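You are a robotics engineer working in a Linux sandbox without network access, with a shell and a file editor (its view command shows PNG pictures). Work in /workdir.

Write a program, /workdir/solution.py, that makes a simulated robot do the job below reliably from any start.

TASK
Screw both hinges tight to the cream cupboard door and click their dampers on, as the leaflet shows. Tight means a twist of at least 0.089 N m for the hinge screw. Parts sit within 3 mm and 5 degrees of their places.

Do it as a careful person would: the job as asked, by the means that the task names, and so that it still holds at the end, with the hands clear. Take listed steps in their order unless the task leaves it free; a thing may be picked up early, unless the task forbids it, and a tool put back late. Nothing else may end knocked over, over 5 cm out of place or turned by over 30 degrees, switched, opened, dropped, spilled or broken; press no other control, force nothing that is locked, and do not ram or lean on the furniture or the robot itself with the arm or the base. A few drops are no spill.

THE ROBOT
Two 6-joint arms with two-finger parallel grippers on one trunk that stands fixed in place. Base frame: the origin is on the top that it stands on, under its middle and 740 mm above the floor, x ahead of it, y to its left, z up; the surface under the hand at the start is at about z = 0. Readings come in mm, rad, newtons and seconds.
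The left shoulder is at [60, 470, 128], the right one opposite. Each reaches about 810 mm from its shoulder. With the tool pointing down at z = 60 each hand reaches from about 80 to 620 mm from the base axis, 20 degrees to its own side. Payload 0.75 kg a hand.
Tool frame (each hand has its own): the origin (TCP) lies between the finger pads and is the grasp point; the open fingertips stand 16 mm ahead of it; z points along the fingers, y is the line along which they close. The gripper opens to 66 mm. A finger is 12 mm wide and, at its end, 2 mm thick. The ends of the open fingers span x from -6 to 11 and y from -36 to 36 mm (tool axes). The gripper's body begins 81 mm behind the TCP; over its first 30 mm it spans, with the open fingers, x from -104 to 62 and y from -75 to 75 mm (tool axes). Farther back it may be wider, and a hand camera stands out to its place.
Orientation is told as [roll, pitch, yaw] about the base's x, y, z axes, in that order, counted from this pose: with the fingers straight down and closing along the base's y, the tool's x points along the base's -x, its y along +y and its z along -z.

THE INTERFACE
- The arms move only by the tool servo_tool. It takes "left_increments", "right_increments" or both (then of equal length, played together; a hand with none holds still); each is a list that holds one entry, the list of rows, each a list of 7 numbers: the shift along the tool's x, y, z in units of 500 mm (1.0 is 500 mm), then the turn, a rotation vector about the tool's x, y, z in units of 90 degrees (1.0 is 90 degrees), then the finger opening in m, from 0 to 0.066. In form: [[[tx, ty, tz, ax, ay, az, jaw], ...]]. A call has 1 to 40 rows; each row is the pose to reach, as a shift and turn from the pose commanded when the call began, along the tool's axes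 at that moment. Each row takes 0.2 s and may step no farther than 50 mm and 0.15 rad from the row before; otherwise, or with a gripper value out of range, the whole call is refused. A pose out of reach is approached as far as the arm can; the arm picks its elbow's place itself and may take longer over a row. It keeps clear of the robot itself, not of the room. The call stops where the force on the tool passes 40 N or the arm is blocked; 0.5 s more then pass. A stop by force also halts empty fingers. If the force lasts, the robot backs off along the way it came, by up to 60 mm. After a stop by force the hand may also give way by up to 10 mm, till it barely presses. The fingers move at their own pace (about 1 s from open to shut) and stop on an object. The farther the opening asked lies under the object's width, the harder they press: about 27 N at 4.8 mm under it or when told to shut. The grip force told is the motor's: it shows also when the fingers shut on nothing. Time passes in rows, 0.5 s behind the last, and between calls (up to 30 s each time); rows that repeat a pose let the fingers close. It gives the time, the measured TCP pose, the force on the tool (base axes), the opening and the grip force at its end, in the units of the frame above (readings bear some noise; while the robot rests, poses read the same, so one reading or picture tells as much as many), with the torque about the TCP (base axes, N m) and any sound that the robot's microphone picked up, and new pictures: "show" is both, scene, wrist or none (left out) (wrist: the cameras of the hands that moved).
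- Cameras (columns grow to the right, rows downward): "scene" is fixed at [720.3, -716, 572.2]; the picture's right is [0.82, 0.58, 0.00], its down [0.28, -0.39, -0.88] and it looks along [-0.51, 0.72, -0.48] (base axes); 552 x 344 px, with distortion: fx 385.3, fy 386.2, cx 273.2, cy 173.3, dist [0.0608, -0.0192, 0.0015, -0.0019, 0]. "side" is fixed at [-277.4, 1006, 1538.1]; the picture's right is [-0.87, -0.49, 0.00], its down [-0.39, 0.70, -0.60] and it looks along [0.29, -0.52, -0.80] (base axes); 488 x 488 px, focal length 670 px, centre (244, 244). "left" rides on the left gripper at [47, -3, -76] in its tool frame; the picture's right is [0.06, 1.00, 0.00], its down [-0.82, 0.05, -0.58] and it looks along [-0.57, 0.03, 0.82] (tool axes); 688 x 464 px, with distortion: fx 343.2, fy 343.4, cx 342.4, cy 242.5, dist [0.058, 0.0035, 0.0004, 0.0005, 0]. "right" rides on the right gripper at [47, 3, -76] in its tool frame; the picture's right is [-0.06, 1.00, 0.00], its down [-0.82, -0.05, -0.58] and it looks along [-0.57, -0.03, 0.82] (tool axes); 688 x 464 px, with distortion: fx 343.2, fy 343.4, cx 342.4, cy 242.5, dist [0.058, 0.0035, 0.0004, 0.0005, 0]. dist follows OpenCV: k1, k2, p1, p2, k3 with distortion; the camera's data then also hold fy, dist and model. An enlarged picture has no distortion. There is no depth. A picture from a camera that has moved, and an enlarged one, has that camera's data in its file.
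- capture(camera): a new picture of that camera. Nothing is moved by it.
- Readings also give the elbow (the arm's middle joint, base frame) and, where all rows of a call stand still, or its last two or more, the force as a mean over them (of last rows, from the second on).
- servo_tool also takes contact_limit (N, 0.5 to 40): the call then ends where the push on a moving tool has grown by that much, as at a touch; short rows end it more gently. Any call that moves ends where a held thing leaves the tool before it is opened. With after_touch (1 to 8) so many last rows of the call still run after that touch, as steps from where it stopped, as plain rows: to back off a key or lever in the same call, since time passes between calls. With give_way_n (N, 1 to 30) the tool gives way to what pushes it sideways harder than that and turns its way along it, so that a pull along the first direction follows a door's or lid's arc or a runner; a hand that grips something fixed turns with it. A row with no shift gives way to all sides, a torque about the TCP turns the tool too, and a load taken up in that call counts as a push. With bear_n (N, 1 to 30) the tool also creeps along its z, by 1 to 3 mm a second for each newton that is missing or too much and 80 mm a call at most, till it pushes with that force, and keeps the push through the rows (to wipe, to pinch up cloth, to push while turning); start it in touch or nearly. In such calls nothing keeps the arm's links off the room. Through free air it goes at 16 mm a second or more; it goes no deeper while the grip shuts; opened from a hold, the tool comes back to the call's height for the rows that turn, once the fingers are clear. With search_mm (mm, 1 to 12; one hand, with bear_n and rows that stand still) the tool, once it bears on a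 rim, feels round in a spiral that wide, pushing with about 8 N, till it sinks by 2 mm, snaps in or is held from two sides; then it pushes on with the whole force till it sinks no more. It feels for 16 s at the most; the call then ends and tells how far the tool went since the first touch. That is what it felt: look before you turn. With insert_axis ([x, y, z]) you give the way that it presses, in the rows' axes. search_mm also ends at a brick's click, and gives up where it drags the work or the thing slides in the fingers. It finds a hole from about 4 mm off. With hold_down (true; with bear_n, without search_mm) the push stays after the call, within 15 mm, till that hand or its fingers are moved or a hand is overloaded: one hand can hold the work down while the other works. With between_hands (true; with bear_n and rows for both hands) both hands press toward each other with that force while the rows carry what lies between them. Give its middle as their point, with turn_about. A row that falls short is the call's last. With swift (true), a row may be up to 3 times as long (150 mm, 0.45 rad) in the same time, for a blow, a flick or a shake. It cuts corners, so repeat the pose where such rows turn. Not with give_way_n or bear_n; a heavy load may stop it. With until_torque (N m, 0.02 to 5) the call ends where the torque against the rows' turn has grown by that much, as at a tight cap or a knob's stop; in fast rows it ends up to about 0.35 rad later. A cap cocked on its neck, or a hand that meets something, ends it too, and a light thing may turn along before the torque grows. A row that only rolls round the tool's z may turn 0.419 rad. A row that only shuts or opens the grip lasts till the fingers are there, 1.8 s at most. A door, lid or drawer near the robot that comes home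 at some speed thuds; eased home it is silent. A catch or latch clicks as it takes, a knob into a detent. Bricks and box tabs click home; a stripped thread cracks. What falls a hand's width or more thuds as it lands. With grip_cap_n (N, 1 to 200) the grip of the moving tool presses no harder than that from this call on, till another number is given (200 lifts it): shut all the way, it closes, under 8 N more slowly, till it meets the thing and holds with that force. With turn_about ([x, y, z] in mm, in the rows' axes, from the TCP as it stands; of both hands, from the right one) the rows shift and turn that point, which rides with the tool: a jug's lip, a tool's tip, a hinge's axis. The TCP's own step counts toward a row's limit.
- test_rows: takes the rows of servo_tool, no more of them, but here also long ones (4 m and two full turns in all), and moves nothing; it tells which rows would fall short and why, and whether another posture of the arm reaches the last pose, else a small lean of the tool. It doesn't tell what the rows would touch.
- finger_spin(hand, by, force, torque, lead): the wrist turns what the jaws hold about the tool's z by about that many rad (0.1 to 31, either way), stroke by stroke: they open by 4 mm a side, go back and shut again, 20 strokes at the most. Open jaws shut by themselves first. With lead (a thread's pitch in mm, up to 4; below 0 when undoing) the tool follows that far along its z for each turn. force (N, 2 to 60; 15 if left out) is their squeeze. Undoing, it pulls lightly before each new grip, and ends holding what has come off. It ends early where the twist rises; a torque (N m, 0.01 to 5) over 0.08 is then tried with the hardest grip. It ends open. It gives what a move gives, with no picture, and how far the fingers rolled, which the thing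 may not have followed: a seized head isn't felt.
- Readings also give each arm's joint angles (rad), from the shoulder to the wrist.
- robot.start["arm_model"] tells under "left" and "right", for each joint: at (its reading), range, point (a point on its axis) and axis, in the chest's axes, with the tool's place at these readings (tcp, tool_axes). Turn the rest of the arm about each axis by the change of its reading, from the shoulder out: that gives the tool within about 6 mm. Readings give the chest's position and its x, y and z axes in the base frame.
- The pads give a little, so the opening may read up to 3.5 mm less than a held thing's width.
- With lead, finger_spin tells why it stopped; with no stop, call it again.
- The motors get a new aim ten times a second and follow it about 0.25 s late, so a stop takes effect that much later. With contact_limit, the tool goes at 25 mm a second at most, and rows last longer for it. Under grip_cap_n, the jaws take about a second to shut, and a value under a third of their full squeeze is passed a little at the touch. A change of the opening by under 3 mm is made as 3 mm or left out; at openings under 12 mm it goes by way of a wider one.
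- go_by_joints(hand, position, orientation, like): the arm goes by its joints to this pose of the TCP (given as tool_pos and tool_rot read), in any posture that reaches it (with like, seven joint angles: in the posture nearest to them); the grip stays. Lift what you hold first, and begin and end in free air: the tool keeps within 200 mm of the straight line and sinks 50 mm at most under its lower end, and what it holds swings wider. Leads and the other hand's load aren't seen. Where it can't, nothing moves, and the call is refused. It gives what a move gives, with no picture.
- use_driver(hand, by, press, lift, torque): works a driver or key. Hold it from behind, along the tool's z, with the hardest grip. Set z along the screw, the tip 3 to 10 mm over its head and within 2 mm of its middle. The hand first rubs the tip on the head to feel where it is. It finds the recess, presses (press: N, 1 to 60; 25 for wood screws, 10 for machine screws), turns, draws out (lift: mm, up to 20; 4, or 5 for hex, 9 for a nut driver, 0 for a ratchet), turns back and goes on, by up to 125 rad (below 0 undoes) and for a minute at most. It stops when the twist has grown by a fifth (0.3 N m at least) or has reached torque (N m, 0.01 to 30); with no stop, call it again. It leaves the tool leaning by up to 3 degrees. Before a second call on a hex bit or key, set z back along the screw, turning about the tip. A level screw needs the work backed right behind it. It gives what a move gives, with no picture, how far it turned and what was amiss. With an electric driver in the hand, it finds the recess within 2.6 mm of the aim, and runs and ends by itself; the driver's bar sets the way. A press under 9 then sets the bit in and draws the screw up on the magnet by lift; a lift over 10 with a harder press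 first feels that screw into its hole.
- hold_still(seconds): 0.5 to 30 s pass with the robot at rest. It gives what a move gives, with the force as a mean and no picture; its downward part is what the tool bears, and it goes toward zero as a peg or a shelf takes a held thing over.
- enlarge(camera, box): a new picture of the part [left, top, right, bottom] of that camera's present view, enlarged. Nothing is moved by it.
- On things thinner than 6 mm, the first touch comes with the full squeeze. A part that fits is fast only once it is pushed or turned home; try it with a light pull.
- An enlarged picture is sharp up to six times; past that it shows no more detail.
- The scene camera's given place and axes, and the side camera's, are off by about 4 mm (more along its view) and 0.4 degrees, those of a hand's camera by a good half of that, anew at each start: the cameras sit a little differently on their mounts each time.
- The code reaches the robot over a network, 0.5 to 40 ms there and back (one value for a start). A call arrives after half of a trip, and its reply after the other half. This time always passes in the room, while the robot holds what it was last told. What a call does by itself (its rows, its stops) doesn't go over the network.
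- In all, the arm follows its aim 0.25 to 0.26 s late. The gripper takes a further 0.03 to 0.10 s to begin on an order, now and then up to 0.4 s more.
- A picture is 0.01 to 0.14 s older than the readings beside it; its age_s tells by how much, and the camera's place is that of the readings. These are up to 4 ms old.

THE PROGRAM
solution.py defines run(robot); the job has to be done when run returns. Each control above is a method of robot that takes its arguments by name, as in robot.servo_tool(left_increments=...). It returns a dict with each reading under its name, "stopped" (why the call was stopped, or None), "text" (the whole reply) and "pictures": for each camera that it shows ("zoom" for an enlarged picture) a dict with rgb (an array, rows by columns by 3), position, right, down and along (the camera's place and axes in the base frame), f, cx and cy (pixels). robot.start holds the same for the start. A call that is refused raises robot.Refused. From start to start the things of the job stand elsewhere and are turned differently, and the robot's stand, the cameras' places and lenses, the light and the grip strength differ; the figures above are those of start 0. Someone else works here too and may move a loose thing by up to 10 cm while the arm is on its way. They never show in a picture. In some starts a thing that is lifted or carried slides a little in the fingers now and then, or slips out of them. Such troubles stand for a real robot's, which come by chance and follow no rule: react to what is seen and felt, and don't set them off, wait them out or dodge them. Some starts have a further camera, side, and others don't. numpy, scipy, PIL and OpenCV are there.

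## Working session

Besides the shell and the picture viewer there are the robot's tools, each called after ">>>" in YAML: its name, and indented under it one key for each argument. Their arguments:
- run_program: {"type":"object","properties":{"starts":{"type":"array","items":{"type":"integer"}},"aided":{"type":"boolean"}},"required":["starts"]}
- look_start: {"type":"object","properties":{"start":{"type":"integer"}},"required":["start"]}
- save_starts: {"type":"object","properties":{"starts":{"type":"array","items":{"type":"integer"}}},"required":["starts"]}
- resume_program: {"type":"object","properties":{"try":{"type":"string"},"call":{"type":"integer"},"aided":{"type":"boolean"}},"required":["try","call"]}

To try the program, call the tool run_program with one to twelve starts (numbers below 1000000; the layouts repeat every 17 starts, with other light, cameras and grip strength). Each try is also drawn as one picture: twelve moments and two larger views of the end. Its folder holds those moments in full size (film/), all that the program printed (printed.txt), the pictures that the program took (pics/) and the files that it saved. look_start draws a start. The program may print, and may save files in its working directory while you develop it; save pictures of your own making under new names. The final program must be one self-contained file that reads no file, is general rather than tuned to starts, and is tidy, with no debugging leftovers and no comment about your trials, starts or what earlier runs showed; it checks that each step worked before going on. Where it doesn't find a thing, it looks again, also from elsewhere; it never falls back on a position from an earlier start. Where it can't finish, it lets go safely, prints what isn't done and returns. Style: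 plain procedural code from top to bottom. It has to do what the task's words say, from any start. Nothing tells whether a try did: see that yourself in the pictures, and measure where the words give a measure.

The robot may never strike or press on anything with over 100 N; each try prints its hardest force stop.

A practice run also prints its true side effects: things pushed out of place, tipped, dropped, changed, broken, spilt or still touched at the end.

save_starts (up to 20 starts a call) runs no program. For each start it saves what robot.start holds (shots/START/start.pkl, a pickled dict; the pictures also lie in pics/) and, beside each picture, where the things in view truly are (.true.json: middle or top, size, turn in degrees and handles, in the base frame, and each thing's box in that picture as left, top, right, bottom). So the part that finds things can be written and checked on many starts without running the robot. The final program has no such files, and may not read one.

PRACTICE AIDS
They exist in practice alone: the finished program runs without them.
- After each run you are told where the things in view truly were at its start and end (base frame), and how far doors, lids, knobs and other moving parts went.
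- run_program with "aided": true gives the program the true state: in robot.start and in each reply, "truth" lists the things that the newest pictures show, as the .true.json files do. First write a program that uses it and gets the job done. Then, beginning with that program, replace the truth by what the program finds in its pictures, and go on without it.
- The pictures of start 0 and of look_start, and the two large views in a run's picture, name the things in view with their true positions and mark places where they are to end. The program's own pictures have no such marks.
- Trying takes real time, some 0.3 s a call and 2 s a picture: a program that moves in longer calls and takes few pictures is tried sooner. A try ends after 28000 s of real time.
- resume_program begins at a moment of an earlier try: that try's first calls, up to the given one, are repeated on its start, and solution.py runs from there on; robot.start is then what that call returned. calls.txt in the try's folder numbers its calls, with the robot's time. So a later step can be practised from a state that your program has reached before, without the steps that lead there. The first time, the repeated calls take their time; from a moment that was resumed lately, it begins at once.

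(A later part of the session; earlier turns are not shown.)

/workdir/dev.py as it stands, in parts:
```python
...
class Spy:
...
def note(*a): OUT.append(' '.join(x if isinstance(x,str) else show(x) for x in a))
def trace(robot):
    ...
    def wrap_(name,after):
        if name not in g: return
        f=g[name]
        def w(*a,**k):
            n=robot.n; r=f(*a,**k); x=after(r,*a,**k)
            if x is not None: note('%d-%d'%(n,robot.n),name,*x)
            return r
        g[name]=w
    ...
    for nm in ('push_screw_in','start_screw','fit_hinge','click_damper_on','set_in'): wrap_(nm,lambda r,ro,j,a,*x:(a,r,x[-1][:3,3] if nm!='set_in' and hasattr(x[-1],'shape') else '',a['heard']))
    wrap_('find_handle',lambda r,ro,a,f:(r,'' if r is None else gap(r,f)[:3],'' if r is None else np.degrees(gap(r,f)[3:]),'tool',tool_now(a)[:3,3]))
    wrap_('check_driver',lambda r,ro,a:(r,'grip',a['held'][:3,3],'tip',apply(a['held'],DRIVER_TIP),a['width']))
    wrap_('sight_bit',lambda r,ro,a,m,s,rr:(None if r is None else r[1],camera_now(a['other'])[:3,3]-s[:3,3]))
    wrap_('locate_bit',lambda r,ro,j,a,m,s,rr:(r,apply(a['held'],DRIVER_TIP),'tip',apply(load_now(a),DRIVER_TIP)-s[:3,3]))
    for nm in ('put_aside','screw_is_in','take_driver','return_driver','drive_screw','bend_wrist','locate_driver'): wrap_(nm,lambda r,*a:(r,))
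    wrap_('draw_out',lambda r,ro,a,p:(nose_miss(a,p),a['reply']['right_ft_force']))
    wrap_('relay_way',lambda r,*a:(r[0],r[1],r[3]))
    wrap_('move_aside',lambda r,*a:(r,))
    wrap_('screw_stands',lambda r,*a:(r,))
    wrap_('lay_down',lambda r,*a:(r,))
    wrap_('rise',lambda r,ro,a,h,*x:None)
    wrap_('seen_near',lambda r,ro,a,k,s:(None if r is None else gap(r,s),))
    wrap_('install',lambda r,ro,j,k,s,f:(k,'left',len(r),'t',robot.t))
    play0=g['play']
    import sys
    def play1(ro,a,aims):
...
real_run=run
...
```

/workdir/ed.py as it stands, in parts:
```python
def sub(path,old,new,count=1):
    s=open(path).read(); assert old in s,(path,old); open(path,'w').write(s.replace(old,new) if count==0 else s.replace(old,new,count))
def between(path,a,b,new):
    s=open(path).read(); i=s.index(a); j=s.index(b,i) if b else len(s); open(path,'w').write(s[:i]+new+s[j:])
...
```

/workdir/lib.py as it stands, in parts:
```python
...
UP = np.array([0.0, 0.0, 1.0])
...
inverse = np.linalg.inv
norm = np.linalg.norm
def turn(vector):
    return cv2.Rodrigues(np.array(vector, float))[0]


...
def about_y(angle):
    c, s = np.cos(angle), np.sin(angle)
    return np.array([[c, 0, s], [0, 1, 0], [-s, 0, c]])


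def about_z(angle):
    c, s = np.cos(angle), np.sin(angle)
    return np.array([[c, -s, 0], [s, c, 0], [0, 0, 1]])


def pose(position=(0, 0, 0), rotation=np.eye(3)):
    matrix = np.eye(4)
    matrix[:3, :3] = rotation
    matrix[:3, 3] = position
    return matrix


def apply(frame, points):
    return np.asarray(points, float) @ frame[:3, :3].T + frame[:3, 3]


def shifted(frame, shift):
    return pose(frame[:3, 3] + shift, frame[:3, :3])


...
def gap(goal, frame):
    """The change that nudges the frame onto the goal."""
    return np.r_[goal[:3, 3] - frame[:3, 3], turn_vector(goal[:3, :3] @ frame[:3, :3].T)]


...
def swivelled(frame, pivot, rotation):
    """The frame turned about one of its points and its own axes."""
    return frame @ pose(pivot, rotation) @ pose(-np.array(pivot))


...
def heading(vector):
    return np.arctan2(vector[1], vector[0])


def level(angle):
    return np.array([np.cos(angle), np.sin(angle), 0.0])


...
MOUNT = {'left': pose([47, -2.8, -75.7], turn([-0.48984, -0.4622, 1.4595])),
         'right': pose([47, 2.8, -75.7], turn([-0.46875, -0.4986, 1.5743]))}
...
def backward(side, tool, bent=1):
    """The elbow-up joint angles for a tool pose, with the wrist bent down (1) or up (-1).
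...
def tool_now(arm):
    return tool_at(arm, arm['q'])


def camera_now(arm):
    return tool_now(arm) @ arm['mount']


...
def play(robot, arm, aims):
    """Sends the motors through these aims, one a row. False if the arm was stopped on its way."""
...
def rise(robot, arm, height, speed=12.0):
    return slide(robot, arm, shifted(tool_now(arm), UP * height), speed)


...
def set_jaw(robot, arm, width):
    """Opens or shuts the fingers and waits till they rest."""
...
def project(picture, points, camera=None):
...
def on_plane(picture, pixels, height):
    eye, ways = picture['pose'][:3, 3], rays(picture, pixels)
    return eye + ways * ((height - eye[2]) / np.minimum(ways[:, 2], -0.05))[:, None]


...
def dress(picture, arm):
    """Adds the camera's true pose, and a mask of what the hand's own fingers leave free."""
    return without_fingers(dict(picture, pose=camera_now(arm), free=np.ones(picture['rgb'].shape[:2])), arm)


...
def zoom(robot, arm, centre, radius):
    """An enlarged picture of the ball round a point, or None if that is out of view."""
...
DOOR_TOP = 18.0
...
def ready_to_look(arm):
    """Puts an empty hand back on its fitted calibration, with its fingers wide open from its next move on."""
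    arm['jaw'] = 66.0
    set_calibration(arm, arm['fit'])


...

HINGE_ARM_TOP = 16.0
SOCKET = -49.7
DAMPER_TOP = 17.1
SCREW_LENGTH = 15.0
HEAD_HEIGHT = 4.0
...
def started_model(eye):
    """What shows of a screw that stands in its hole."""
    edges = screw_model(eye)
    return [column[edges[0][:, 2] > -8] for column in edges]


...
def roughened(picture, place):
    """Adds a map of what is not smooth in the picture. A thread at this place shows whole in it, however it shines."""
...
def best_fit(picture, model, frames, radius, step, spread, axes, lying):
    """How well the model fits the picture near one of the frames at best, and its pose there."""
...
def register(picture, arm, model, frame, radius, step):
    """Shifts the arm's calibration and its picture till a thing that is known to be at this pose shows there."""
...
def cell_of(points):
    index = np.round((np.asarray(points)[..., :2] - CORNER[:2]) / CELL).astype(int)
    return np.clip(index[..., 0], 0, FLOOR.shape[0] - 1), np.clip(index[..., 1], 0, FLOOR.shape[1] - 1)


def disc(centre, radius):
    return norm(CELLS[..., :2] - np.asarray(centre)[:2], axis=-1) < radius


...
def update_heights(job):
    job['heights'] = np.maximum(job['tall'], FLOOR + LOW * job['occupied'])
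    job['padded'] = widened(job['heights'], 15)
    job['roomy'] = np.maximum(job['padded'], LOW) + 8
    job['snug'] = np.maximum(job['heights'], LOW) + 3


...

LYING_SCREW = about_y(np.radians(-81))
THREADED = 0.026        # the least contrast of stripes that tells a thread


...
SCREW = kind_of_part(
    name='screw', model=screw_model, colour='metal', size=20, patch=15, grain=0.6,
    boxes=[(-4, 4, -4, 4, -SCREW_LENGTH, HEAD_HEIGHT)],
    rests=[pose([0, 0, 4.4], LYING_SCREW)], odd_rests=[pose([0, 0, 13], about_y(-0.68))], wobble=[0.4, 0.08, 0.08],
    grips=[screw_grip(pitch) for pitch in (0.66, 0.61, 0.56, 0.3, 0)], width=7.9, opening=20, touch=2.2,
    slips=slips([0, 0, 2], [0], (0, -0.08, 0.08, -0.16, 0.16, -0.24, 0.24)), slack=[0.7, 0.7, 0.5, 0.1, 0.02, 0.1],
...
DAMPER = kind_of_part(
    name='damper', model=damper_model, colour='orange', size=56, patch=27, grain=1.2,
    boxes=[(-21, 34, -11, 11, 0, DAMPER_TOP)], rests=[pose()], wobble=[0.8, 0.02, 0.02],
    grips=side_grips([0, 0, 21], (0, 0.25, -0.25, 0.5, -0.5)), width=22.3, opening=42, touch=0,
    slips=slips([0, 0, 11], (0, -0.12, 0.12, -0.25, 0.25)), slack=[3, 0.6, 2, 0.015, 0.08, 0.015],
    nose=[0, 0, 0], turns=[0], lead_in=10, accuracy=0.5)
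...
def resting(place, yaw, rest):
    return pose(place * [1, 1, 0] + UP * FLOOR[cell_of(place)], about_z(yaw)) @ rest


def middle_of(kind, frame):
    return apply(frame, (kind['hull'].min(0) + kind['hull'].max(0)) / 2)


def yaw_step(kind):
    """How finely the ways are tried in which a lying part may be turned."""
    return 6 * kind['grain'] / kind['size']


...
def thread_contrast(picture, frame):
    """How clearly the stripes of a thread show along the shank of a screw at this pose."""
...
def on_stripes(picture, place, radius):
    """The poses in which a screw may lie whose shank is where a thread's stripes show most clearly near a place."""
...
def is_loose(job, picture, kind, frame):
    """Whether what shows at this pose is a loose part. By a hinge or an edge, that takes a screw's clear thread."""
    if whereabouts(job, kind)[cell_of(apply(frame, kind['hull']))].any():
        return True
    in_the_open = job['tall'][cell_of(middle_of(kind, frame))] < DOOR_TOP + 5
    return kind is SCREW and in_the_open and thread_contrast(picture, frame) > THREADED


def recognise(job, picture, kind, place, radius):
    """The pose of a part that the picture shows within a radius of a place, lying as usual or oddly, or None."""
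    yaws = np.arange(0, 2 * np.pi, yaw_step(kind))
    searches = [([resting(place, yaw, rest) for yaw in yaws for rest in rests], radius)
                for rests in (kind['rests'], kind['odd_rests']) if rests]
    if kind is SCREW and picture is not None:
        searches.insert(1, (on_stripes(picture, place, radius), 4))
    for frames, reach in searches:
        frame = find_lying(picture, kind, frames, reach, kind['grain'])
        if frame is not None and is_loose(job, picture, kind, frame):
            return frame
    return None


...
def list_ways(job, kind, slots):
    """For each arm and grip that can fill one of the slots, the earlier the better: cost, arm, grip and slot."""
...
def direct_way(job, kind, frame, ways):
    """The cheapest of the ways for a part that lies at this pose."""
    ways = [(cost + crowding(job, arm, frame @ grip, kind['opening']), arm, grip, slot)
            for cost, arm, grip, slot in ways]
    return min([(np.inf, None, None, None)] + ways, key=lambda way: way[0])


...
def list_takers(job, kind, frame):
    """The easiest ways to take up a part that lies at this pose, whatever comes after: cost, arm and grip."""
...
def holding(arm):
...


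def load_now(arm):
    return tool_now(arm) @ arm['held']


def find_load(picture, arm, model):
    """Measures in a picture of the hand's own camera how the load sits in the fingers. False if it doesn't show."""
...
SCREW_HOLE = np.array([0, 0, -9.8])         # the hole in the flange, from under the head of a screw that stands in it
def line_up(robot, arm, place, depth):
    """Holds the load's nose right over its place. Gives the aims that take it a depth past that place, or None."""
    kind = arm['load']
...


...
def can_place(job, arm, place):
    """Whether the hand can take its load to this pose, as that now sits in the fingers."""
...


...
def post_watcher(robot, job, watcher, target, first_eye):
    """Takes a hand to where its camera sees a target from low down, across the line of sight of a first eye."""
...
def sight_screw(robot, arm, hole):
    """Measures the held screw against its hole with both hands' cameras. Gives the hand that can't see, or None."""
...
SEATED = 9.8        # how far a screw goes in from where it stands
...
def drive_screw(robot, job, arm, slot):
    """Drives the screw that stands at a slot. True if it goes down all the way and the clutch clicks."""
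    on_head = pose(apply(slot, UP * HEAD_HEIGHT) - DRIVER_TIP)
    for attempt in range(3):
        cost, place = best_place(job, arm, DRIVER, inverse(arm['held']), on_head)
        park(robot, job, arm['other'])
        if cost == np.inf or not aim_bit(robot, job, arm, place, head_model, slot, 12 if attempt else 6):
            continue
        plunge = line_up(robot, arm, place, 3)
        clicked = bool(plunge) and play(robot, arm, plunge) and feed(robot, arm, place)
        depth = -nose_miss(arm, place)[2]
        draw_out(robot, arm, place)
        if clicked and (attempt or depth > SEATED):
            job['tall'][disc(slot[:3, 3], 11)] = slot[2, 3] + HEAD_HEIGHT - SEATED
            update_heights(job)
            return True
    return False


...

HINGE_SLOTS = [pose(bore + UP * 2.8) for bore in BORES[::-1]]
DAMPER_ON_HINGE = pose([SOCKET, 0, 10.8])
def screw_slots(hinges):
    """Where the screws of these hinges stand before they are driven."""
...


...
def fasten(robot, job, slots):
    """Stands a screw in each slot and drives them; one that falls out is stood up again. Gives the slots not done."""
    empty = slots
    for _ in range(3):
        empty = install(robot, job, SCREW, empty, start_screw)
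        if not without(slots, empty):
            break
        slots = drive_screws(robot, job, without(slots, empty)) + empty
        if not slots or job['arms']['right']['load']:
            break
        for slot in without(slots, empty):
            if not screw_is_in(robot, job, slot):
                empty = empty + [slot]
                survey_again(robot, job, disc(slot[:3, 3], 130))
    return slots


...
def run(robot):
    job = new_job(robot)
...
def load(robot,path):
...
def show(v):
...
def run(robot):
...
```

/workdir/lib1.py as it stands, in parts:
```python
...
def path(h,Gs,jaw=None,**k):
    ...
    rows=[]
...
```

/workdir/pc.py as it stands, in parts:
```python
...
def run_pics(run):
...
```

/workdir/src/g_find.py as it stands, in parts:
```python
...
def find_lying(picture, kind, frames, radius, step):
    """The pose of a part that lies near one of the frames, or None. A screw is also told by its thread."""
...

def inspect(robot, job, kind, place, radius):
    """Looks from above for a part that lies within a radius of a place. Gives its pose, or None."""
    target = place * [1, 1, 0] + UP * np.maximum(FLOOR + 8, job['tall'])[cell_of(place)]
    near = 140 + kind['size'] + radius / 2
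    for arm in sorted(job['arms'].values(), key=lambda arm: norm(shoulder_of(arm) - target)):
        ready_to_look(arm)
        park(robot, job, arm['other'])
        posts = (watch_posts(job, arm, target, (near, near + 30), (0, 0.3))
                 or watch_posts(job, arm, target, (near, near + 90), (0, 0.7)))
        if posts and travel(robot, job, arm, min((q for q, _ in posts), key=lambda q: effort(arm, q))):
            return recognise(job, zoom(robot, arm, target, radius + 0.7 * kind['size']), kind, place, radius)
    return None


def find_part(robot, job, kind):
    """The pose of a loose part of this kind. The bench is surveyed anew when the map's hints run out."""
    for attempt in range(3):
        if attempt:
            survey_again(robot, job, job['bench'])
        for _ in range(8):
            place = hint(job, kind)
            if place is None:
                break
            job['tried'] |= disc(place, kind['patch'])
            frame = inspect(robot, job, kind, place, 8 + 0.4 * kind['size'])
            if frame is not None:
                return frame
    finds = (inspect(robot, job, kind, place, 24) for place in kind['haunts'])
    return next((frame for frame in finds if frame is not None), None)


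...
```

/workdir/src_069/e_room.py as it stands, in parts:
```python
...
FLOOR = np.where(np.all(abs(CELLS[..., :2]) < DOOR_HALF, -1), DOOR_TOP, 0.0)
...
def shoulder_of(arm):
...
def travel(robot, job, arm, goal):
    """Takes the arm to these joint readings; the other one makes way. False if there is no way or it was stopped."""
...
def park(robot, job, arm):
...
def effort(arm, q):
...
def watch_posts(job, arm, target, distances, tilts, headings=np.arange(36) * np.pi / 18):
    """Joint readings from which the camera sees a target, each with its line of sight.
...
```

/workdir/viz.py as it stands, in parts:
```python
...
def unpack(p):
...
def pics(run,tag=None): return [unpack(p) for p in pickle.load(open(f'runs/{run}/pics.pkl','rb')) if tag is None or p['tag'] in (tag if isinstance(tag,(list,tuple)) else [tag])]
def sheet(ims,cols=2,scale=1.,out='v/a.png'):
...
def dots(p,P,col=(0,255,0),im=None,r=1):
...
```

View /workdir/v/a.png

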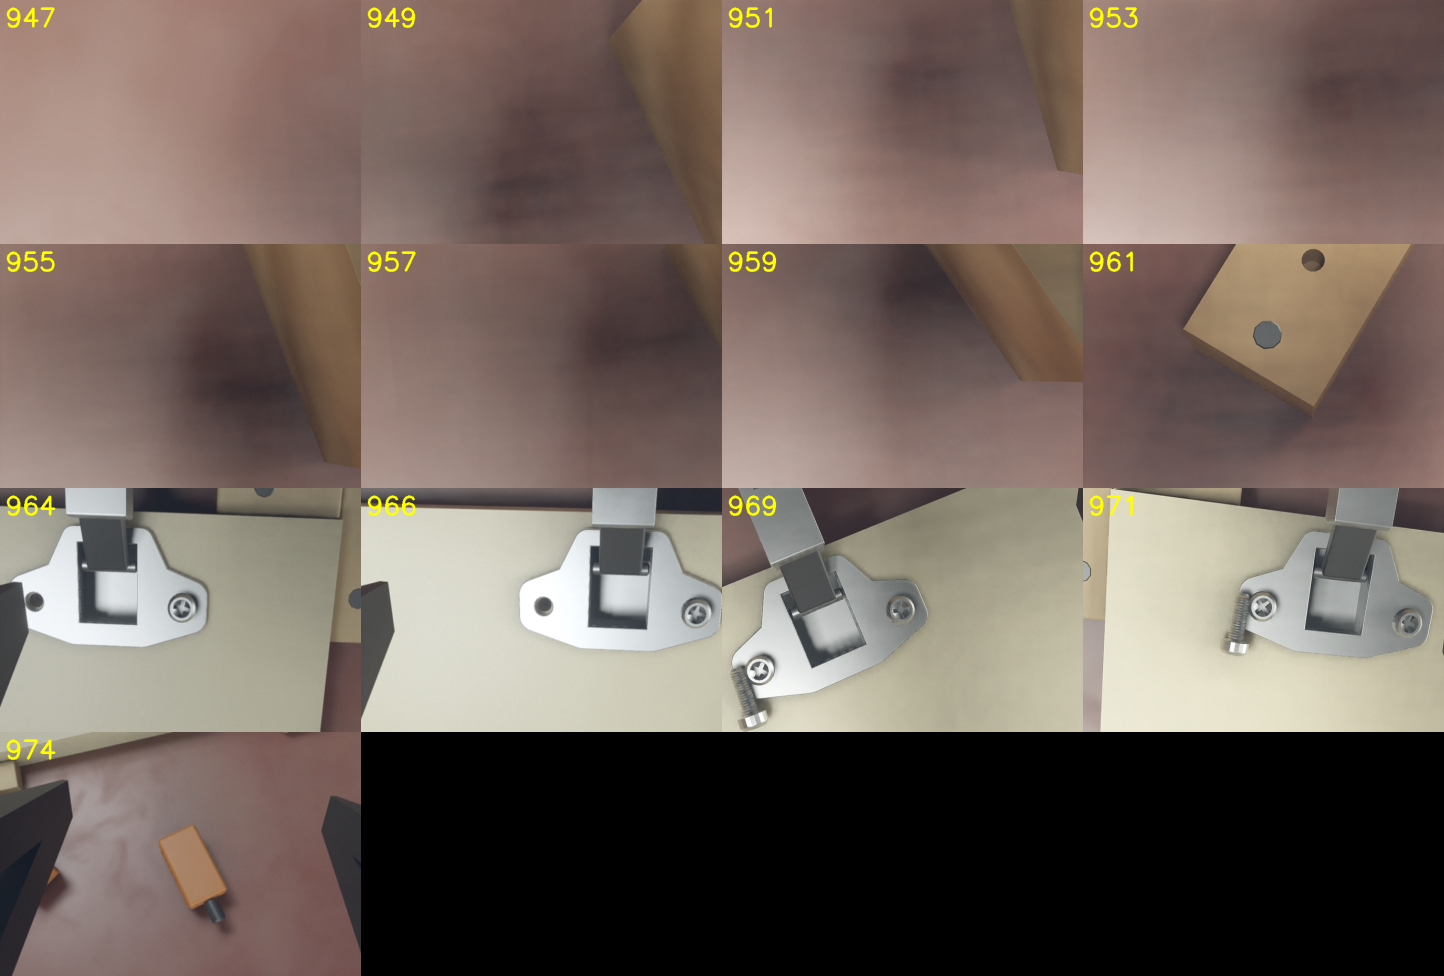

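```bash
cd /workdir && cat m_full.py; echo ----; cat m_drop.py; echo ----; cat build.sh; cp m_full.py m.py; sh build.sh; grep -n "def dress" -A32 src/c_door.py src/b_motion.py src/a_geometry.py src/e_room.py | cut -d- -f3- | head -80
```

```text
SCREW_SLOTS=screw_slots(HINGE_SLOTS)
DAMPER_SLOTS=[h@DAMPER_ON_HINGE for h in HINGE_SLOTS]
def main(robot): real_run(robot)
----
def main(robot):
    g=globals(); push0=g['push_screw_in']; done=[]; rnd=np.random.default_rng(int(abs(robot.start['left_tool_pos'][0])*10))
    def push1(ro,job,arm,place):
        key=tuple(place[:2,3].round())
        if key in done or len(done)>1 or not holding(arm) or not can_place(job,arm,place): return push0(ro,job,arm,place)
        done.append(key); off=level(rnd.uniform(-np.pi,np.pi))*rnd.uniform(0,6)
        plunge=line_up(ro,arm,shifted(place,off),0)
        slide(ro,arm,swivelled(shifted(load_now(arm),UP*rnd.uniform(0,8)),[0,0,-15],about_y(rnd.uniform(-0.15,0.15)))@inverse(arm['held']))
        note('## DROP',str(ro.n),str(key),str(off)); print('drop@%d'%ro.n,end=' ')
        set_jaw(ro,arm,16); rise(ro,arm,24,5); set_jaw(ro,arm,0)
        return False
    g['push_screw_in']=push1
    rec0=g['recognise']
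    def rec1(job,p,kind,place,radius):
        r=rec0(job,p,kind,place,radius)
        if kind is SCREW and p is not None:
            T=LOG[-1][3].get('truth') or []; d=np.array([[t['centre'][0],t['centre'][1],0] for x in LOG for t in (x[3].get('truth') or []) if t['name']=='cupboard door'][0])
            note('## recognise',str(robot.n),str(place[:2]),'->',r if r is None else middle_of(kind,r),'truth',' '.join('%s t%s'%((np.array(t['centre'])-d).astype(int),t.get('tilt')) for t in T if t['name']=='hinge screw'))
        return r
    g['recognise']=rec1
    find0=g['find_part']; forced=[]
    def find1(ro,job,kind):
        f=find0(ro,job,kind)
        if kind is SCREW and f is not None and not forced and list_takers(job,SCREW_BY_ENDS,f):
            forced.append(1); lt=g['list_takers']; g['list_takers']=lambda j,k,fr:[] if k is SCREW else lt(j,k,fr)
            note('## ENDS',str(ro.n)); f=move_aside(ro,job,kind,f,list_ways(job,kind,screw_slots(HINGE_SLOTS))); g['list_takers']=lt
            if f is None: f=find0(ro,job,kind)
        return f
    g['find_part']=find1
    real_run(robot)
----
cd /workdir; cat src/[a-z]_*.py dev.py m.py > solution.py; cat src/[a-z]_*.py dev.py head.py > lib.py; python3 -c "import solution"
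src/c_door.py:58:def dress(picture, arm):
    """Adds the camera's true pose, and a mask of what the hand's own fingers leave free."""
    return without_fingers(dict(picture, pose=camera_now(arm), free=np.ones(picture['rgb'].shape[:2])), arm)


def look(robot, arm):
    return dress(robot.capture(camera=arm['side'])['pictures'][arm['side']], arm)


def zoom(robot, arm, centre, radius):
    """An enlarged picture of the ball round a point, or None if that is out of view."""
    lens, camera = robot.start['pictures'][arm['side']], camera_now(arm)
    middle = project(lens, centre, camera)
    half = max(39.0, lens['f'] * radius / max((centre - camera[:3, 3]) @ camera[:3, 2], 30))
    size = np.array(lens['rgb'].shape[1::-1])
    if np.any(middle < 0) or np.any(middle > size):
        return None
    half = np.minimum([1.48 * half, half], size / 2)
    middle = np.clip(middle, half, size - half)
    box = np.r_[middle - half, middle + half].round().astype(int).tolist()
    return dress(robot.enlarge(camera=arm['side'], box=box)['pictures']['zoom'], arm)


# ---------------------------------------------------------------- the door, and calibration on it

DOOR_HALF = np.array([123.0, 173.0])
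DOOR_TOP = 18.0
BORES = np.array([[-100.5, 100.0, DOOR_TOP], [-100.5, -100.0, DOOR_TOP]])
BORE_RADIUS = 17.4
SCREW_PLACES = np.array([[6.0, 24.0, 0.0], [6.0, -24.0, 0.0]])       # from the middle of a cup
PILOTS = (BORES[:, None] + SCREW_PLACES).reshape(-1, 3)
CALIBRATION_SPREAD = np.r_[[0.04] * 6, [3, 3, 5, 0.005, 0.005, 0.005], [60, 60, 5, 0.008, 0.008, 0.05]]
```

>>> run_program:
  starts: [600]
  aided: true

```text
start 600: the program ran to its end; ended at 1743 s after 772 calls; force stops 0; side effects: none; picture: runs/072_start600/film.png
truly, at the start (base frame, mm): cup hinge middle [214.0, 296.0, 11.0], turned 169.0 degrees; cup hinge middle [135.0, 137.0, 11.0], turned 73.0 degrees; hinge damper middle [425.0, 251.0, 9.0], turned 12.0 degrees; hinge damper middle [524.0, 212.0, 9.0], turned -145.0 degrees; electric cross screwdriver middle [396.0, -319.0, 159.0], turned -82.0 degrees; way bar (green end pushed in: it drives in; red: o middle [392.0, -320.0, 108.0], slid to 5.0 (shut -5.0, open 5.0); cupboard door middle [430.0, -20.0, 9.0], turned -90.0 degrees; electric cross screwdriver shaft middle [397.0, -319.0, 55.0], turned to 0.0 degrees (shut 0.0, open 360.0); cross screwdriver middle [409.0, -402.0, 101.0], turned -82.0 degrees; tool block middle [403.0, -361.0, 35.0], turned -82.0 degrees; leaflet middle [689.0, -42.0, 133.0], turned -90.0 degrees
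truly, at the end (base frame, mm): cup hinge middle [294.0, 80.0, 22.0], turned -90.0 degrees; cup hinge middle [295.0, -120.0, 22.0], turned -90.0 degrees; hinge damper middle [286.0, 80.0, 40.0], turned -91.0 degrees; hinge screw middle [335.0, -97.0, 14.0], turned 34.0 degrees; hinge damper middle [286.0, -121.0, 40.0], turned -90.0 degrees; hinge screw middle [335.0, 103.0, 14.0], turned -69.0 degrees; electric cross screwdriver middle [395.0, -320.0, 159.0], turned -77.0 degrees; cross screwdriver middle [408.0, -402.0, 101.0], turned -82.0 degrees; way bar (green end pushed in: it drives in; red: o middle [391.0, -321.0, 108.0], slid to 5.0 (shut -5.0, open 5.0); electric cross screwdriver shaft middle [396.0, -320.0, 55.0], turned to -9712.0 degrees (shut 0.0, open 360.0); tool block middle [402.0, -362.0, 35.0], turned -82.0 degrees; cupboard door middle [430.0, -21.0, 9.0], turned -90.0 degrees
truly, parts that move: way bar (green end pushed in: it drives in; red: o slides from -5 (shut) to 5 (open) mm: 5 at the start, 5 to 5 on the way, 5 at the end; electric cross screwdriver shaft turns from 0 (shut) to 360 (open) degrees: 0 at the start, -9712 to 0 on the way, -9712 at the end
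cal@113 hinges@195 screws@531 driven@687 dampers@769 Both hinges are screwed tight and both dampers are on.
```

```bash
cd /workdir && cat > v1.py <<'E'
from lib import *
from pc import run_pics
import json
P=run_pics('071_start600')
n,job,start=pickle.load(open('runs/072_start600/driven.pkl','rb'))
def pic(c,side,width=66.0):
    j=json.load(open(P[c][:-3]+'json')); rgb=cv2.imread(P[c])[...,::-1].copy()
    cam=pose(j['position'],np.array([j['right'],j['down'],j['along']]).T)
    arm=dict(job['arms'][side]); tool=cam@inverse(MOUNT[side])
    arm['q']=backward(side,tool,1); arm['width']=width
    return dress(dict(j,rgb=rgb),arm),arm
if __name__=='__main__':
    for c,place in ((971,SCREW['haunts'][3]),(969,SCREW['haunts'][2]),(379,SCREW['haunts'][3])):
        for side in ('right','left'):
            p,arm=pic(c,side)
            px=project(p,place+UP*3)
            if not(0<px[0]<p['rgb'].shape[1] and 0<px[1]<p['rgb'].shape[0]): continue
            print(c,side,px,p['rgb'].shape,p['pose'][:3,3])
            yaws=np.arange(0,2*np.pi,yaw_step(SCREW))
            for name,frames,reach in (('rest',[resting(place,y,SCREW['rests'][0]) for y in yaws],24),('stripes',on_stripes(p,place,24),4)):
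                for view in (p,roughened(p,frames[0][:3,3])):
                    q,f=best_fit(view,screw_model,frames,reach,0.6,[5,5,*SCREW['wobble'],0.15],np.eye(3),True)
                    print('  ',name,'%.2f'%q,show(f),'thread %.3f'%thread_contrast(p,f),is_loose(job,p,SCREW,f),job['tall'][cell_of(middle_of(SCREW,f))],len(list_takers(job,SCREW,f)))
E
python3 v1.py
```

```text
971 right [338.78 215.81] (459, 688, 3) [-113.35 -147.45  222.85]
   rest 0.33 <[ -91.7 -104.4   22.2] z[-0.18 -0.96  0.21]> thread 0.002 False 20.8 0
   rest 0.44 <[ -81.8 -131.    22.3] z[ 1.   -0.08 -0.01]> thread 0.067 False 24.8 8
   stripes 0.46 <[ -82.  -131.2   23.9] z[ 0.99 -0.15  0.06]> thread 0.072 False 24.8 8
   stripes 0.45 <[ -81.9 -131.    23.2] z[ 1.   -0.08  0.  ]> thread 0.070 False 24.8 8
969 right [334.29 224.78] (459, 688, 3) [ -99.29 -105.39  217.59]
   rest 0.40 <[ -90.1 -105.    22.2] z[-0.02 -1.    0.04]> thread 0.002 False 20.8 0
   rest 0.50 <[ -91.  -104.8   22.2] z[-0.11 -0.99  0.08]> thread 0.002 False 20.8 0
   stripes 0.36 <[-106.1 -105.2   23.1] z[-0. -1. -0.]> thread 0.004 False 36.8 0
   stripes 0.27 <[-107.2 -104.4   23.6] z[-0.12 -0.94  0.31]> thread 0.007 False 36.8 0
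379 right [325.92 232.81] (459, 688, 3) [-103.12 -126.66  203.6 ]
   rest 0.32 <[ -89.5 -104.8   22.1] z[-0.02 -0.97  0.25]> thread 0.002 False 20.8 0
   rest 0.44 <[ -91.  -105.1   22.1] z[-0.13 -0.98  0.14]> thread 0.002 False 20.8 0
   stripes 0.22 <[ -91.4 -105.7   23.5] z[ 1.   -0.03  0.07]> thread 0.003 False 20.8 2
   stripes 0.23 <[ -96.5 -107.3   23.7] z[1.   0.05 0.07]> thread 0.012 False 20.8 0
```

```bash
cd /workdir && cat > v2.py <<'E'
from v1 import *
slot=screw_slots(HINGE_SLOTS)
print([s[:3,3] for s in slot])
hole=pose(SCREW['haunts'][3]+UP*2.8)
p,arm=pic(368,'right',8.0); print(register(p,arm,screw_hole_model,hole,4,0.3),p['pose'][:3,3]-hole[:3,3]); base=arm['base']
arm['load']=SCREW; t=tool_now(arm); yaw=heading(t[:3,1])
best=None
for turn_ in (0,np.pi):
    f=pose(hole[:3,3]+UP*19.3,about_z(yaw-np.pi/2+turn_)); arm['held']=inverse(t)@f
    ok=find_load(p,arm,screw_model); print(ok,show(load_now(arm)),arm['held'][:3,3])
held=arm['held']; job['arms']['right']['base']=base
p,arm=pic(371,'right',8.0); arm['load']=SCREW; arm['held']=held; before=load_now(arm)
print('nose by readings',apply(before,[0,0,-15])-hole[:3,3])
print(find_load(p,arm,started_model),show(load_now(arm)),'d',gap(load_now(arm),before)[:3],arm['held'][:3,3])
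# the leaning screw
for c,side in ((376,'left'),(379,'right'),(423,'right')):
    p,arm=pic(c,side)
    frames=[pose(hole[:3,3]-UP*2.2,about_z(a)@about_y(b))@pose(UP*15) for a in np.arange(24)*np.pi/12 for b in (0.3,0.5,0.7)]
    for view in (p,roughened(p,hole[:3,3])):
        q,f=best_fit(view,started_model,frames,3,0.3,[1,1,1,0.1,0.1,0.1],np.eye(3),False)
        print(c,'%.2f'%q,show(f),'tip',apply(f,[0,0,-15])-hole[:3,3],'tilt %.0f'%np.degrees(np.arccos(f[2,2])))
E
python3 v2.py
```

```text
[array([-94.5, -76. ,  30.6]), array([ -94.5, -124. ,   30.6]), array([-94.5, 124. ,  30.6]), array([-94.5,  76. ,  30.6])]
True [-95.44 -25.15  44.14]
True <[ -94.8 -124.2   39.6] z[-0.04 -0.01  1.  ]> [ 2.23  0.01 13.81]
True <[ -94.6 -124.2   39.6] z[-0.02 -0.    1.  ]> [ 2.13  0.04 13.95]
nose by readings [ 1.05 -0.98 -4.97]
True <[ -93.8 -124.8   31.7] z[ 0.01 -0.02  1.  ]> d [0.03 0.28 0.88] [ 1.39  0.33 13.47]
376 0.70 <[ -87.6 -119.2   31.7] z[0.48 0.15 0.87]> tip [-0.24  2.63 -2.13] tilt 30
376 0.65 <[ -87.9 -117.8   32.4] z[0.44 0.22 0.87]> tip [ 0.    2.82 -1.48] tilt 30
379 0.56 <[ -87.7 -123.6   32. ] z[0.55 0.1  0.83]> tip [-1.53 -1.15 -1.2 ] tilt 34
379 0.67 <[ -87.8 -123.4   34.7] z[ 0.36 -0.09  0.93]> tip [ 1.38  2.   -0.07] tilt 22
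423 0.58 <[ -85.5 -124.4   30.3] z[0.51 0.   0.86]> tip [ 1.34 -0.43 -3.38] tilt 31
423 0.57 <[ -85.3 -124.5   30.6] z[0.47 0.12 0.87]> tip [ 2.16 -2.3  -3.32] tilt 29
```

```bash
cd /workdir && cat ed.py | head -30; python3 - <<'E'
from ed import *
sub(G,'''    in_the_open = job['tall'][cell_of(middle_of(kind, frame))] < DOOR_TOP + 5
''','''    in_the_open = job['tall'][cell_of(middle_of(kind, frame))] < DOOR_TOP + 10
''')
sub(G,'''def recognise(job, picture, kind, place, radius):
    """The pose of a part that the picture shows within a radius of a place, lying as usual or oddly, or None."""
''','''def find_leaning(job, picture, place):
    """The pose of a screw that leans in a hole near a place, in which none was seen to stand, or None."""
    hole = min(SCREW['haunts'], key=lambda hole: norm(hole - place))
    if norm((hole - place)[:2]) > 20 or not DOOR_TOP < job['tall'][cell_of(hole)] < DOOR_TOP + 5:
        return None
    frames = [pose(hole, about_z(yaw) @ LEANING_SCREW) @ pose(UP * SCREW_LENGTH) for yaw in np.arange(24) * np.pi / 12]
    fits = [best_fit(view, started_model, frames, 3, 0.3, [2, 2, 0.2, 0.05, 0.05, 0.1], np.eye(3), True)
            for view in (picture, roughened(picture, hole))]
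    quality, frame = max(fits, key=lambda fit: fit[0])
    return frame if quality > 0.5 else None


def recognise(job, picture, kind, place, radius):
    """The pose of a part that the picture shows within a radius of a place, lying as usual or oddly, or None."""
    if picture is None:
        return None
''')
sub(G,'''    if kind is SCREW and picture is not None:
        searches.insert''','''    if kind is SCREW:
        searches.insert''')
sub(G,'''        if frame is not None and is_loose(job, picture, kind, frame):
            return frame
    return None
''','''        if frame is not None and is_loose(job, picture, kind, frame):
            return frame
    return find_leaning(job, picture, place) if kind is SCREW else None
''')
sub(G,'''LYING_SCREW = about_y(np.radians(-81))
''','''LYING_SCREW = about_y(np.radians(-81))
LEANING_SCREW = about_y(np.radians(-30))        # with its tip in the hole of a flange
''')
E
sh build.sh; cat > v3.py <<'E'
from v1 import *
import glob
job['tall'][disc(SCREW['haunts'][3],11)]=20.8
p,arm=pic(379,'right'); f=find_leaning(job,p,SCREW['haunts'][3]); print(show(f),apply(f,[0,0,-15])-SCREW['haunts'][3],len(list_takers(job,SCREW,f)))
print(direct_way(job,SCREW,f,list_ways(job,SCREW,screw_slots(HINGE_SLOTS)[1:]))[0])
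E
python3 v3.py; cat viz.py | head -40
```

```text
def sub(path,old,new,count=1):
    s=open(path).read(); assert old in s,(path,old); open(path,'w').write(s.replace(old,new) if count==0 else s.replace(old,new,count))
def between(path,a,b,new):
    s=open(path).read(); i=s.index(a); j=s.index(b,i) if b else len(s); open(path,'w').write(s[:i]+new+s[j:])
A,B,C,D,R,F,G,H,I,Z=['src/%s.py'%n for n in 'a_geometry b_motion c_door d_parts e_room f_survey g_find h_handle i_driver z_run'.split()]
<[ -87.1 -122.9   31.2] z[0.47 0.02 0.88]> [ 0.36  0.87 -0.06] 8
0.6353704542855814
from lib import *
def unpack(p):
    if p['rgb'].ndim==3: return p
    rgb=cv2.imdecode(p['rgb'],1); return dict(p,rgb=rgb,free=np.unpackbits(p['free'])[:rgb.shape[0]*rgb.shape[1]].reshape(rgb.shape[:2]).astype(np.float32))
def pics(run,tag=None): return [unpack(p) for p in pickle.load(open(f'runs/{run}/pics.pkl','rb')) if tag is None or p['tag'] in (tag if isinstance(tag,(list,tuple)) else [tag])]
def sheet(ims,cols=2,scale=1.,out='v/a.png'):
    ims=[cv2.resize(np.ascontiguousarray(i),None,fx=scale,fy=scale,interpolation=cv2.INTER_CUBIC if scale>1 else cv2.INTER_AREA) for i in ims]
    h=max(i.shape[0] for i in ims); w=max(i.shape[1] for i in ims); rows=(len(ims)+cols-1)//cols
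    M=np.zeros((rows*h,cols*w,3),np.uint8)
    for k,i in enumerate(ims): M[k//cols*h:k//cols*h+i.shape[0],k%cols*w:k%cols*w+i.shape[1]]=i if i.ndim==3 else i[...,None]
    cv2.imwrite(out,M[...,::-1])
def dots(p,P,col=(0,255,0),im=None,r=1):
    im=p['rgb'].copy() if im is None else im
    for u in project(p,P).reshape(-1,2):
        if abs(u).max()<5000: cv2.circle(im,tuple((u*16).astype(int).tolist()),int(r*16),col,-1,cv2.LINE_AA,4)
    return im
def flat(p,F,x0,x1,y0,y1,s=8,g=10):
    xs=np.arange(x0,x1,1/s); ys=np.arange(y1,y0,-1/s); X,Y=np.meshgrid(xs,ys)
    im=np.ascontiguousarray(sample(p['rgb'],project(p,apply(F,np.stack([X,Y,0*X],-1)))))
    if g:
        for x in np.arange(np.ceil(x0/g)*g,x1,g):
            for y in np.arange(np.ceil(y0/g)*g,y1,g): cv2.drawMarker(im,(int(round((x-x0)*s)),int(round((y1-y)*s))),(0,255,0),cv2.MARKER_CROSS,15 if x==0 and y==0 else 5)
    return im
def tri(obs):
    A=np.zeros((3,3));b=np.zeros(3);L=[]
    for p,u in obs:
        d=rays(p,u)[0]; d/=norm(d); M=np.eye(3)-np.outer(d,d); A+=M; b+=M@p['pose'][:3,3]; L.append((M,p['pose'][:3,3]))
    x=np.linalg.solve(A,b); return x,[round(norm(M@(x-o)),2) for M,o in L]
def state(run,name): return pickle.load(open(f'runs/{run}/{name}.pkl','rb'))[1]
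def hmap(H):
    lv=np.digitize(H,[1,13,19,23,33,46,76,121,181,236]); pal=np.array([[0,0,0],[0,0,200],[60,60,60],[0,140,255],[0,220,220],[0,220,0],[200,220,0],[255,160,0],[255,60,0],[255,0,200],[255,255,255]],np.uint8)
    return pal[lv][::-1,::-1]
import json,glob
def truths(s):
    th={}
    for f in glob.glob(f'shots/{s}/pics/*.true.json'):
        for t in json.load(open(f))['things']: th[(t['name'],tuple(t['centre']))]=t
    T=list(th.values()); d=[t for t in T if t['name']=='cupboard door'][0]['centre']
    for t in T: t['p']=np.array(t['centre'])-[d[0],d[1],0]
    return T,d
```

```bash
cd /workdir && cat > v4.py <<'E'
from viz import *
from multiprocessing import Pool
def one(run):
    out=[]
    for p in pickle.load(open(f'runs/{run}/pics.pkl','rb')):
        if p['tag']!='inspect': continue
        c=on_plane(dict(p,rgb=None) if 0 else unpack(p),np.array([344,230.]),21)[0]
        hole=min(SCREW['haunts'],key=lambda h:norm(h-c))
        if norm((hole-c)[:2])>22: continue
        p=unpack(p)
        frames=[pose(hole,about_z(yaw)@LEANING_SCREW)@pose(UP*SCREW_LENGTH) for yaw in np.arange(24)*np.pi/12]
        fits=[best_fit(v,started_model,frames,3,0.3,[2,2,0.2,0.05,0.05,0.1],np.eye(3),True) for v in (p,roughened(p,hole))]
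        q,f=max(fits,key=lambda x:x[0])
        im=dots(p,apply(f,started_model(apply(inverse(f),p['pose'][:3,3]))[0]),r=0.8); u=project(p,hole).astype(int)
        im=cv2.getRectSubPix(im,(240,240),(float(u[0]),float(u[1]))); cv2.putText(im,'%s %d'%(run[-3:],p['n']),(4,18),0,0.6,(255,255,0),2); cv2.putText(im,'%.2f %.2f'%(fits[0][0],fits[1][0]),(4,230),0,0.7,(255,255,0),2)
        out.append((q,im))
    return out
if __name__=='__main__':
    runs=[r[5:] for r in sorted(glob.glob('runs/06[6-9]_*')+glob.glob('runs/07[3-9]_*')) if os.path.exists(r+'/pics.pkl')]
    R=sum(Pool(4).map(one,runs),[]); R.sort(key=lambda r:-r[0]); print(len(R),np.round([r[0] for r in R],2))
    sheet([r[1] for r in R[:24]],6,1)
E
python3 v4.py
```

```text
63 [0.81 0.75 0.72 0.71 0.69 0.66 0.65 0.65 0.64 0.64 0.61 0.6  0.56 0.54 0.53 0.52 0.44 0.44 0.43 0.41 0.41 0.41 0.4  0.37 0.36 0.35 0.35 0.34 0.34 0.33 0.31 0.3  0.3  0.3  0.3  0.29 0.29 0.29 0.28
 0.28 0.28 0.27 0.27 0.27 0.27 0.26 0.26 0.26 0.24 0.24 0.24 0.24 0.23 0.22 0.22 0.22 0.21 0.2  0.2  0.2  0.18 0.18 0.17]
```

View /workdir/v/a.png

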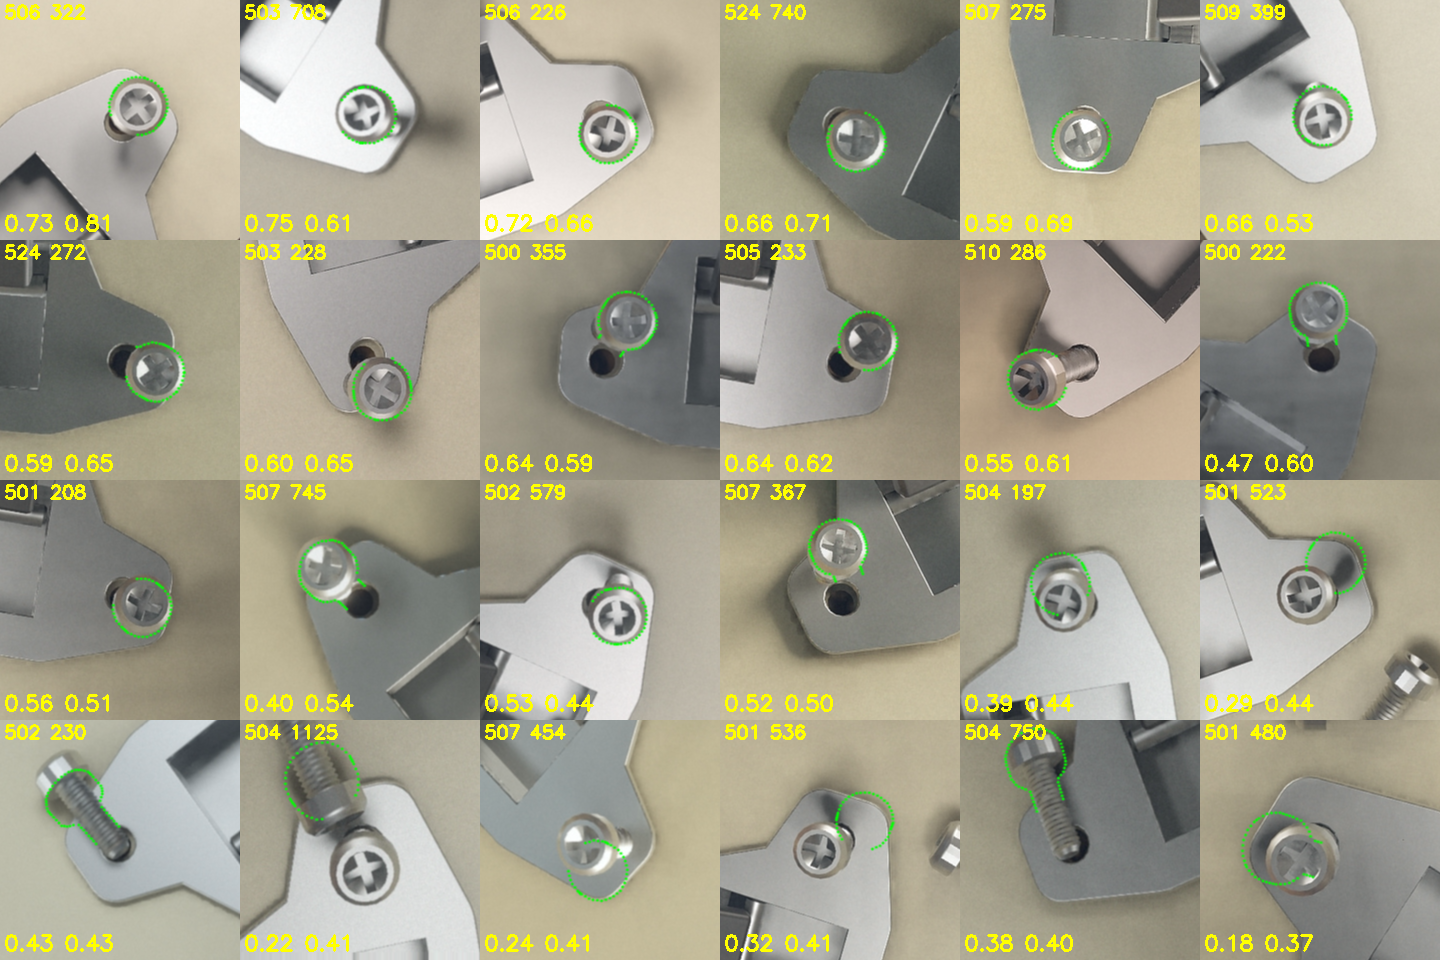

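```bash
cd /workdir && cp src_069/g_find.py src/g_find.py && grep -n "def watch_posts" -A26 src/e_room.py src/f_survey.py | cut -d- -f3- | cut -c1-130; python3 - <<'E'
from ed import *
sub(G,'''    in_the_open = job['tall'][cell_of(middle_of(kind, frame))] < DOOR_TOP + 5
''','''    in_the_open = job['tall'][cell_of(middle_of(kind, frame))] < DOOR_TOP + 10
''')
sub(G,'''LYING_SCREW = about_y(np.radians(-81))
''','''LYING_SCREW = about_y(np.radians(-81))
LEANING_SCREW = about_y(np.radians(-30))        # with its tip in the hole of a flange
''')
between(G,'def inspect(','def find_part(','''def close_up(robot, job, target, near, radius, slant):
    """An enlarged picture of the ball round a target, from about this near and at about this slant, or None."""
    for arm in sorted(job['arms'].values(), key=lambda arm: norm(shoulder_of(arm) - target)):
        ready_to_look(arm)
        park(robot, job, arm['other'])
        posts = (watch_posts(job, arm, target, (near, near + 30), (slant, slant + 0.3))
                 or watch_posts(job, arm, target, (near, near + 90), (slant, slant + 0.7)))
        if posts and travel(robot, job, arm, min((q for q, _ in posts), key=lambda q: effort(arm, q))):
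            return zoom(robot, arm, target, radius)
    return None


def find_standing(robot, job, place):
    """The pose of a screw that leans in an unfilled hole near a place, or stands on the flange beside it, or None."""
    hole = min(SCREW['haunts'], key=lambda hole: norm(hole - place))
    if norm((hole - place)[:2]) > 20 or not DOOR_TOP < job['tall'][cell_of(hole)] < DOOR_TOP + 5:
        return None
    tips = [pose(hole + UP * FLANGE)] + [pose(hole, about_z(i * np.pi / 12) @ LEANING_SCREW) for i in range(24)]
    picture = close_up(robot, job, hole + UP * 12, 165, 24, 0.65)
    return find_lying(picture, SCREW, [tip @ pose(UP * SCREW_LENGTH) for tip in tips], 10, SCREW['grain'])


def inspect(robot, job, kind, place, radius):
    """Looks closely for a loose part within a radius of a place. Gives its pose, or None."""
    target = place * [1, 1, 0] + UP * np.maximum(FLOOR + 8, job['tall'])[cell_of(place)]
    picture = close_up(robot, job, target, 140 + kind['size'] + radius / 2, radius + 0.7 * kind['size'], 0)
    frame = None if picture is None else recognise(job, picture, kind, place, radius)
    return find_standing(robot, job, place) if frame is None and kind is SCREW else frame


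''')
sub(G,'''    if kind is SCREW and picture is not None:
        searches.insert''','''    if kind is SCREW:
        searches.insert''')
sub(D,'''HINGE_ARM_TOP = 16.0
''','''FLANGE = 2.8        # how thick it is
HINGE_ARM_TOP = 16.0
''')
sub(Z,'pose(bore + UP * 2.8)','pose(bore + UP * FLANGE)')
E
grep -n "2\.8" src/*.py | cut -c1-160
```

```text
src/e_room.py:192:def watch_posts(job, arm, target, distances, tilts, headings=np.arange(36) * np.pi / 18):
    """Joint readings from which the camera sees a target, each with its line of sight.

    The line takes one of the headings; its length and its tilt from the vertical lie within the given ranges.
    """
    random, others, posts = job['random'], other_points(arm), []
    for _ in range(2500):
        rotation = leaned(random.uniform(-np.pi, np.pi), random.choice(headings), random.uniform(*tilts))
        sight, distance, slant = rotation[:, 2], random.uniform(*distances), random.uniform(0.25, 0.8)
        q = joints_for(arm, aimed(arm, target, rotation @ about_y(slant), distance, slant))
        if (within_range(q, 0.1) and in_sight(job, target - sight * distance, target)
                and is_clear(arm, q, job['roomy'], others)
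                and cdist(target - np.outer(np.arange(50, distance, 8), sight), others).min() > 22):
            posts.append((q, sight))
        if len(posts) > 40:
            break
    return posts


src/a_geometry.py:111:MOUNT = {'left': pose([47, -2.8, -75.7], turn([-0.48984, -0.4622, 1.4595])),
src/a_geometry.py:112:         'right': pose([47, 2.8, -75.7], turn([-0.46875, -0.4986, 1.5743]))}
src/d_parts.py:3:FLANGE = 2.8        # how thick it is
src/h_handle.py:279:        if snapped or holding(arm) and nose_miss(arm, slot)[2] < 2.8:
```

```bash
cd /workdir && python3 - <<'E'
from ed import *
sub(I,'''            job['tall'][disc(slot[:3, 3], 11)] = slot[2, 3] + HEAD_HEIGHT - SEATED
            update_heights(job)
''','''            mark_hole(job, slot, HEAD_HEIGHT)
''')
s=open(G).read()
open(G,'w').write(s.rstrip('\n')+'''


def mark_hole(job, slot, height):
    """Enters in the map how far a screw now stands out of the flange at a slot."""
    job['tall'][disc(slot[:3, 3], 11)] = DOOR_TOP + FLANGE + height
    update_heights(job)
''')
sub(Z,'''                empty = empty + [slot]
''','''                empty = empty + [slot]
                mark_hole(job, slot, 0)
''')
sub('dev.py',"wrap_('move_aside',lambda r,*a:(r,))","wrap_('move_aside',lambda r,*a:(r,)); wrap_('find_standing',lambda r,*a:None if r is None else (r,))")
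E
cat > m_lean.py <<'E'
def main(robot):
    g=globals(); push0=g['push_screw_in']; done=[]; rnd=np.random.default_rng(int(abs(robot.start['left_tool_pos'][0])*10))
    def push1(ro,job,arm,place):
        key=tuple(place[:2,3].round())
        if key in done or not holding(arm) or not can_place(job,arm,place): return push0(ro,job,arm,place)
        hole=pose(apply(place,SCREW_HOLE))
        if not post_watcher(ro,job,arm['other'],hole[:3,3],camera_now(arm)[:3,3]) or not line_up(ro,arm,place,3): return False
        if sight_screw(ro,arm,hole) is not None: return push0(ro,job,arm,place)
        done.append(key); mode=len(done)%2
        if mode:
            way=rnd.choice([-1,1]); goal=swivelled(shifted(place,UP*3.4),[0,0,-15],about_y(way*0.3)@turn([rnd.uniform(-.2,.2),0,0]))
            if not can_place(job,arm,goal): goal=swivelled(shifted(place,UP*3.4),[0,0,-15],about_y(-way*0.3))
        else: goal=shifted(place,UP*5.6+level(rnd.uniform(-1.5,1.5))*rnd.uniform(3,6))
        pl=line_up(ro,arm,goal,0.1)
        if pl: play(ro,arm,pl)
        note('## DROP',str(ro.n),str(key),'lean' if mode else 'stand'); print('%s@%d'%('lean' if mode else 'stand',ro.n),end=' ')
        set_jaw(ro,arm,18); rise(ro,arm,24,5); set_jaw(ro,arm,0)
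        return False
    g['push_screw_in']=push1
    g['drive_screws']=lambda ro,job,slots:[]
    inst=g['install']
    g['install']=lambda ro,job,kind,slots,fit:[] if kind is DAMPER else inst(ro,job,kind,slots,fit)
    real_run(robot)
E
cp m_lean.py m.py; sh build.sh; python3 lint.py 120 v | tail -1
```

```text
long 0
```

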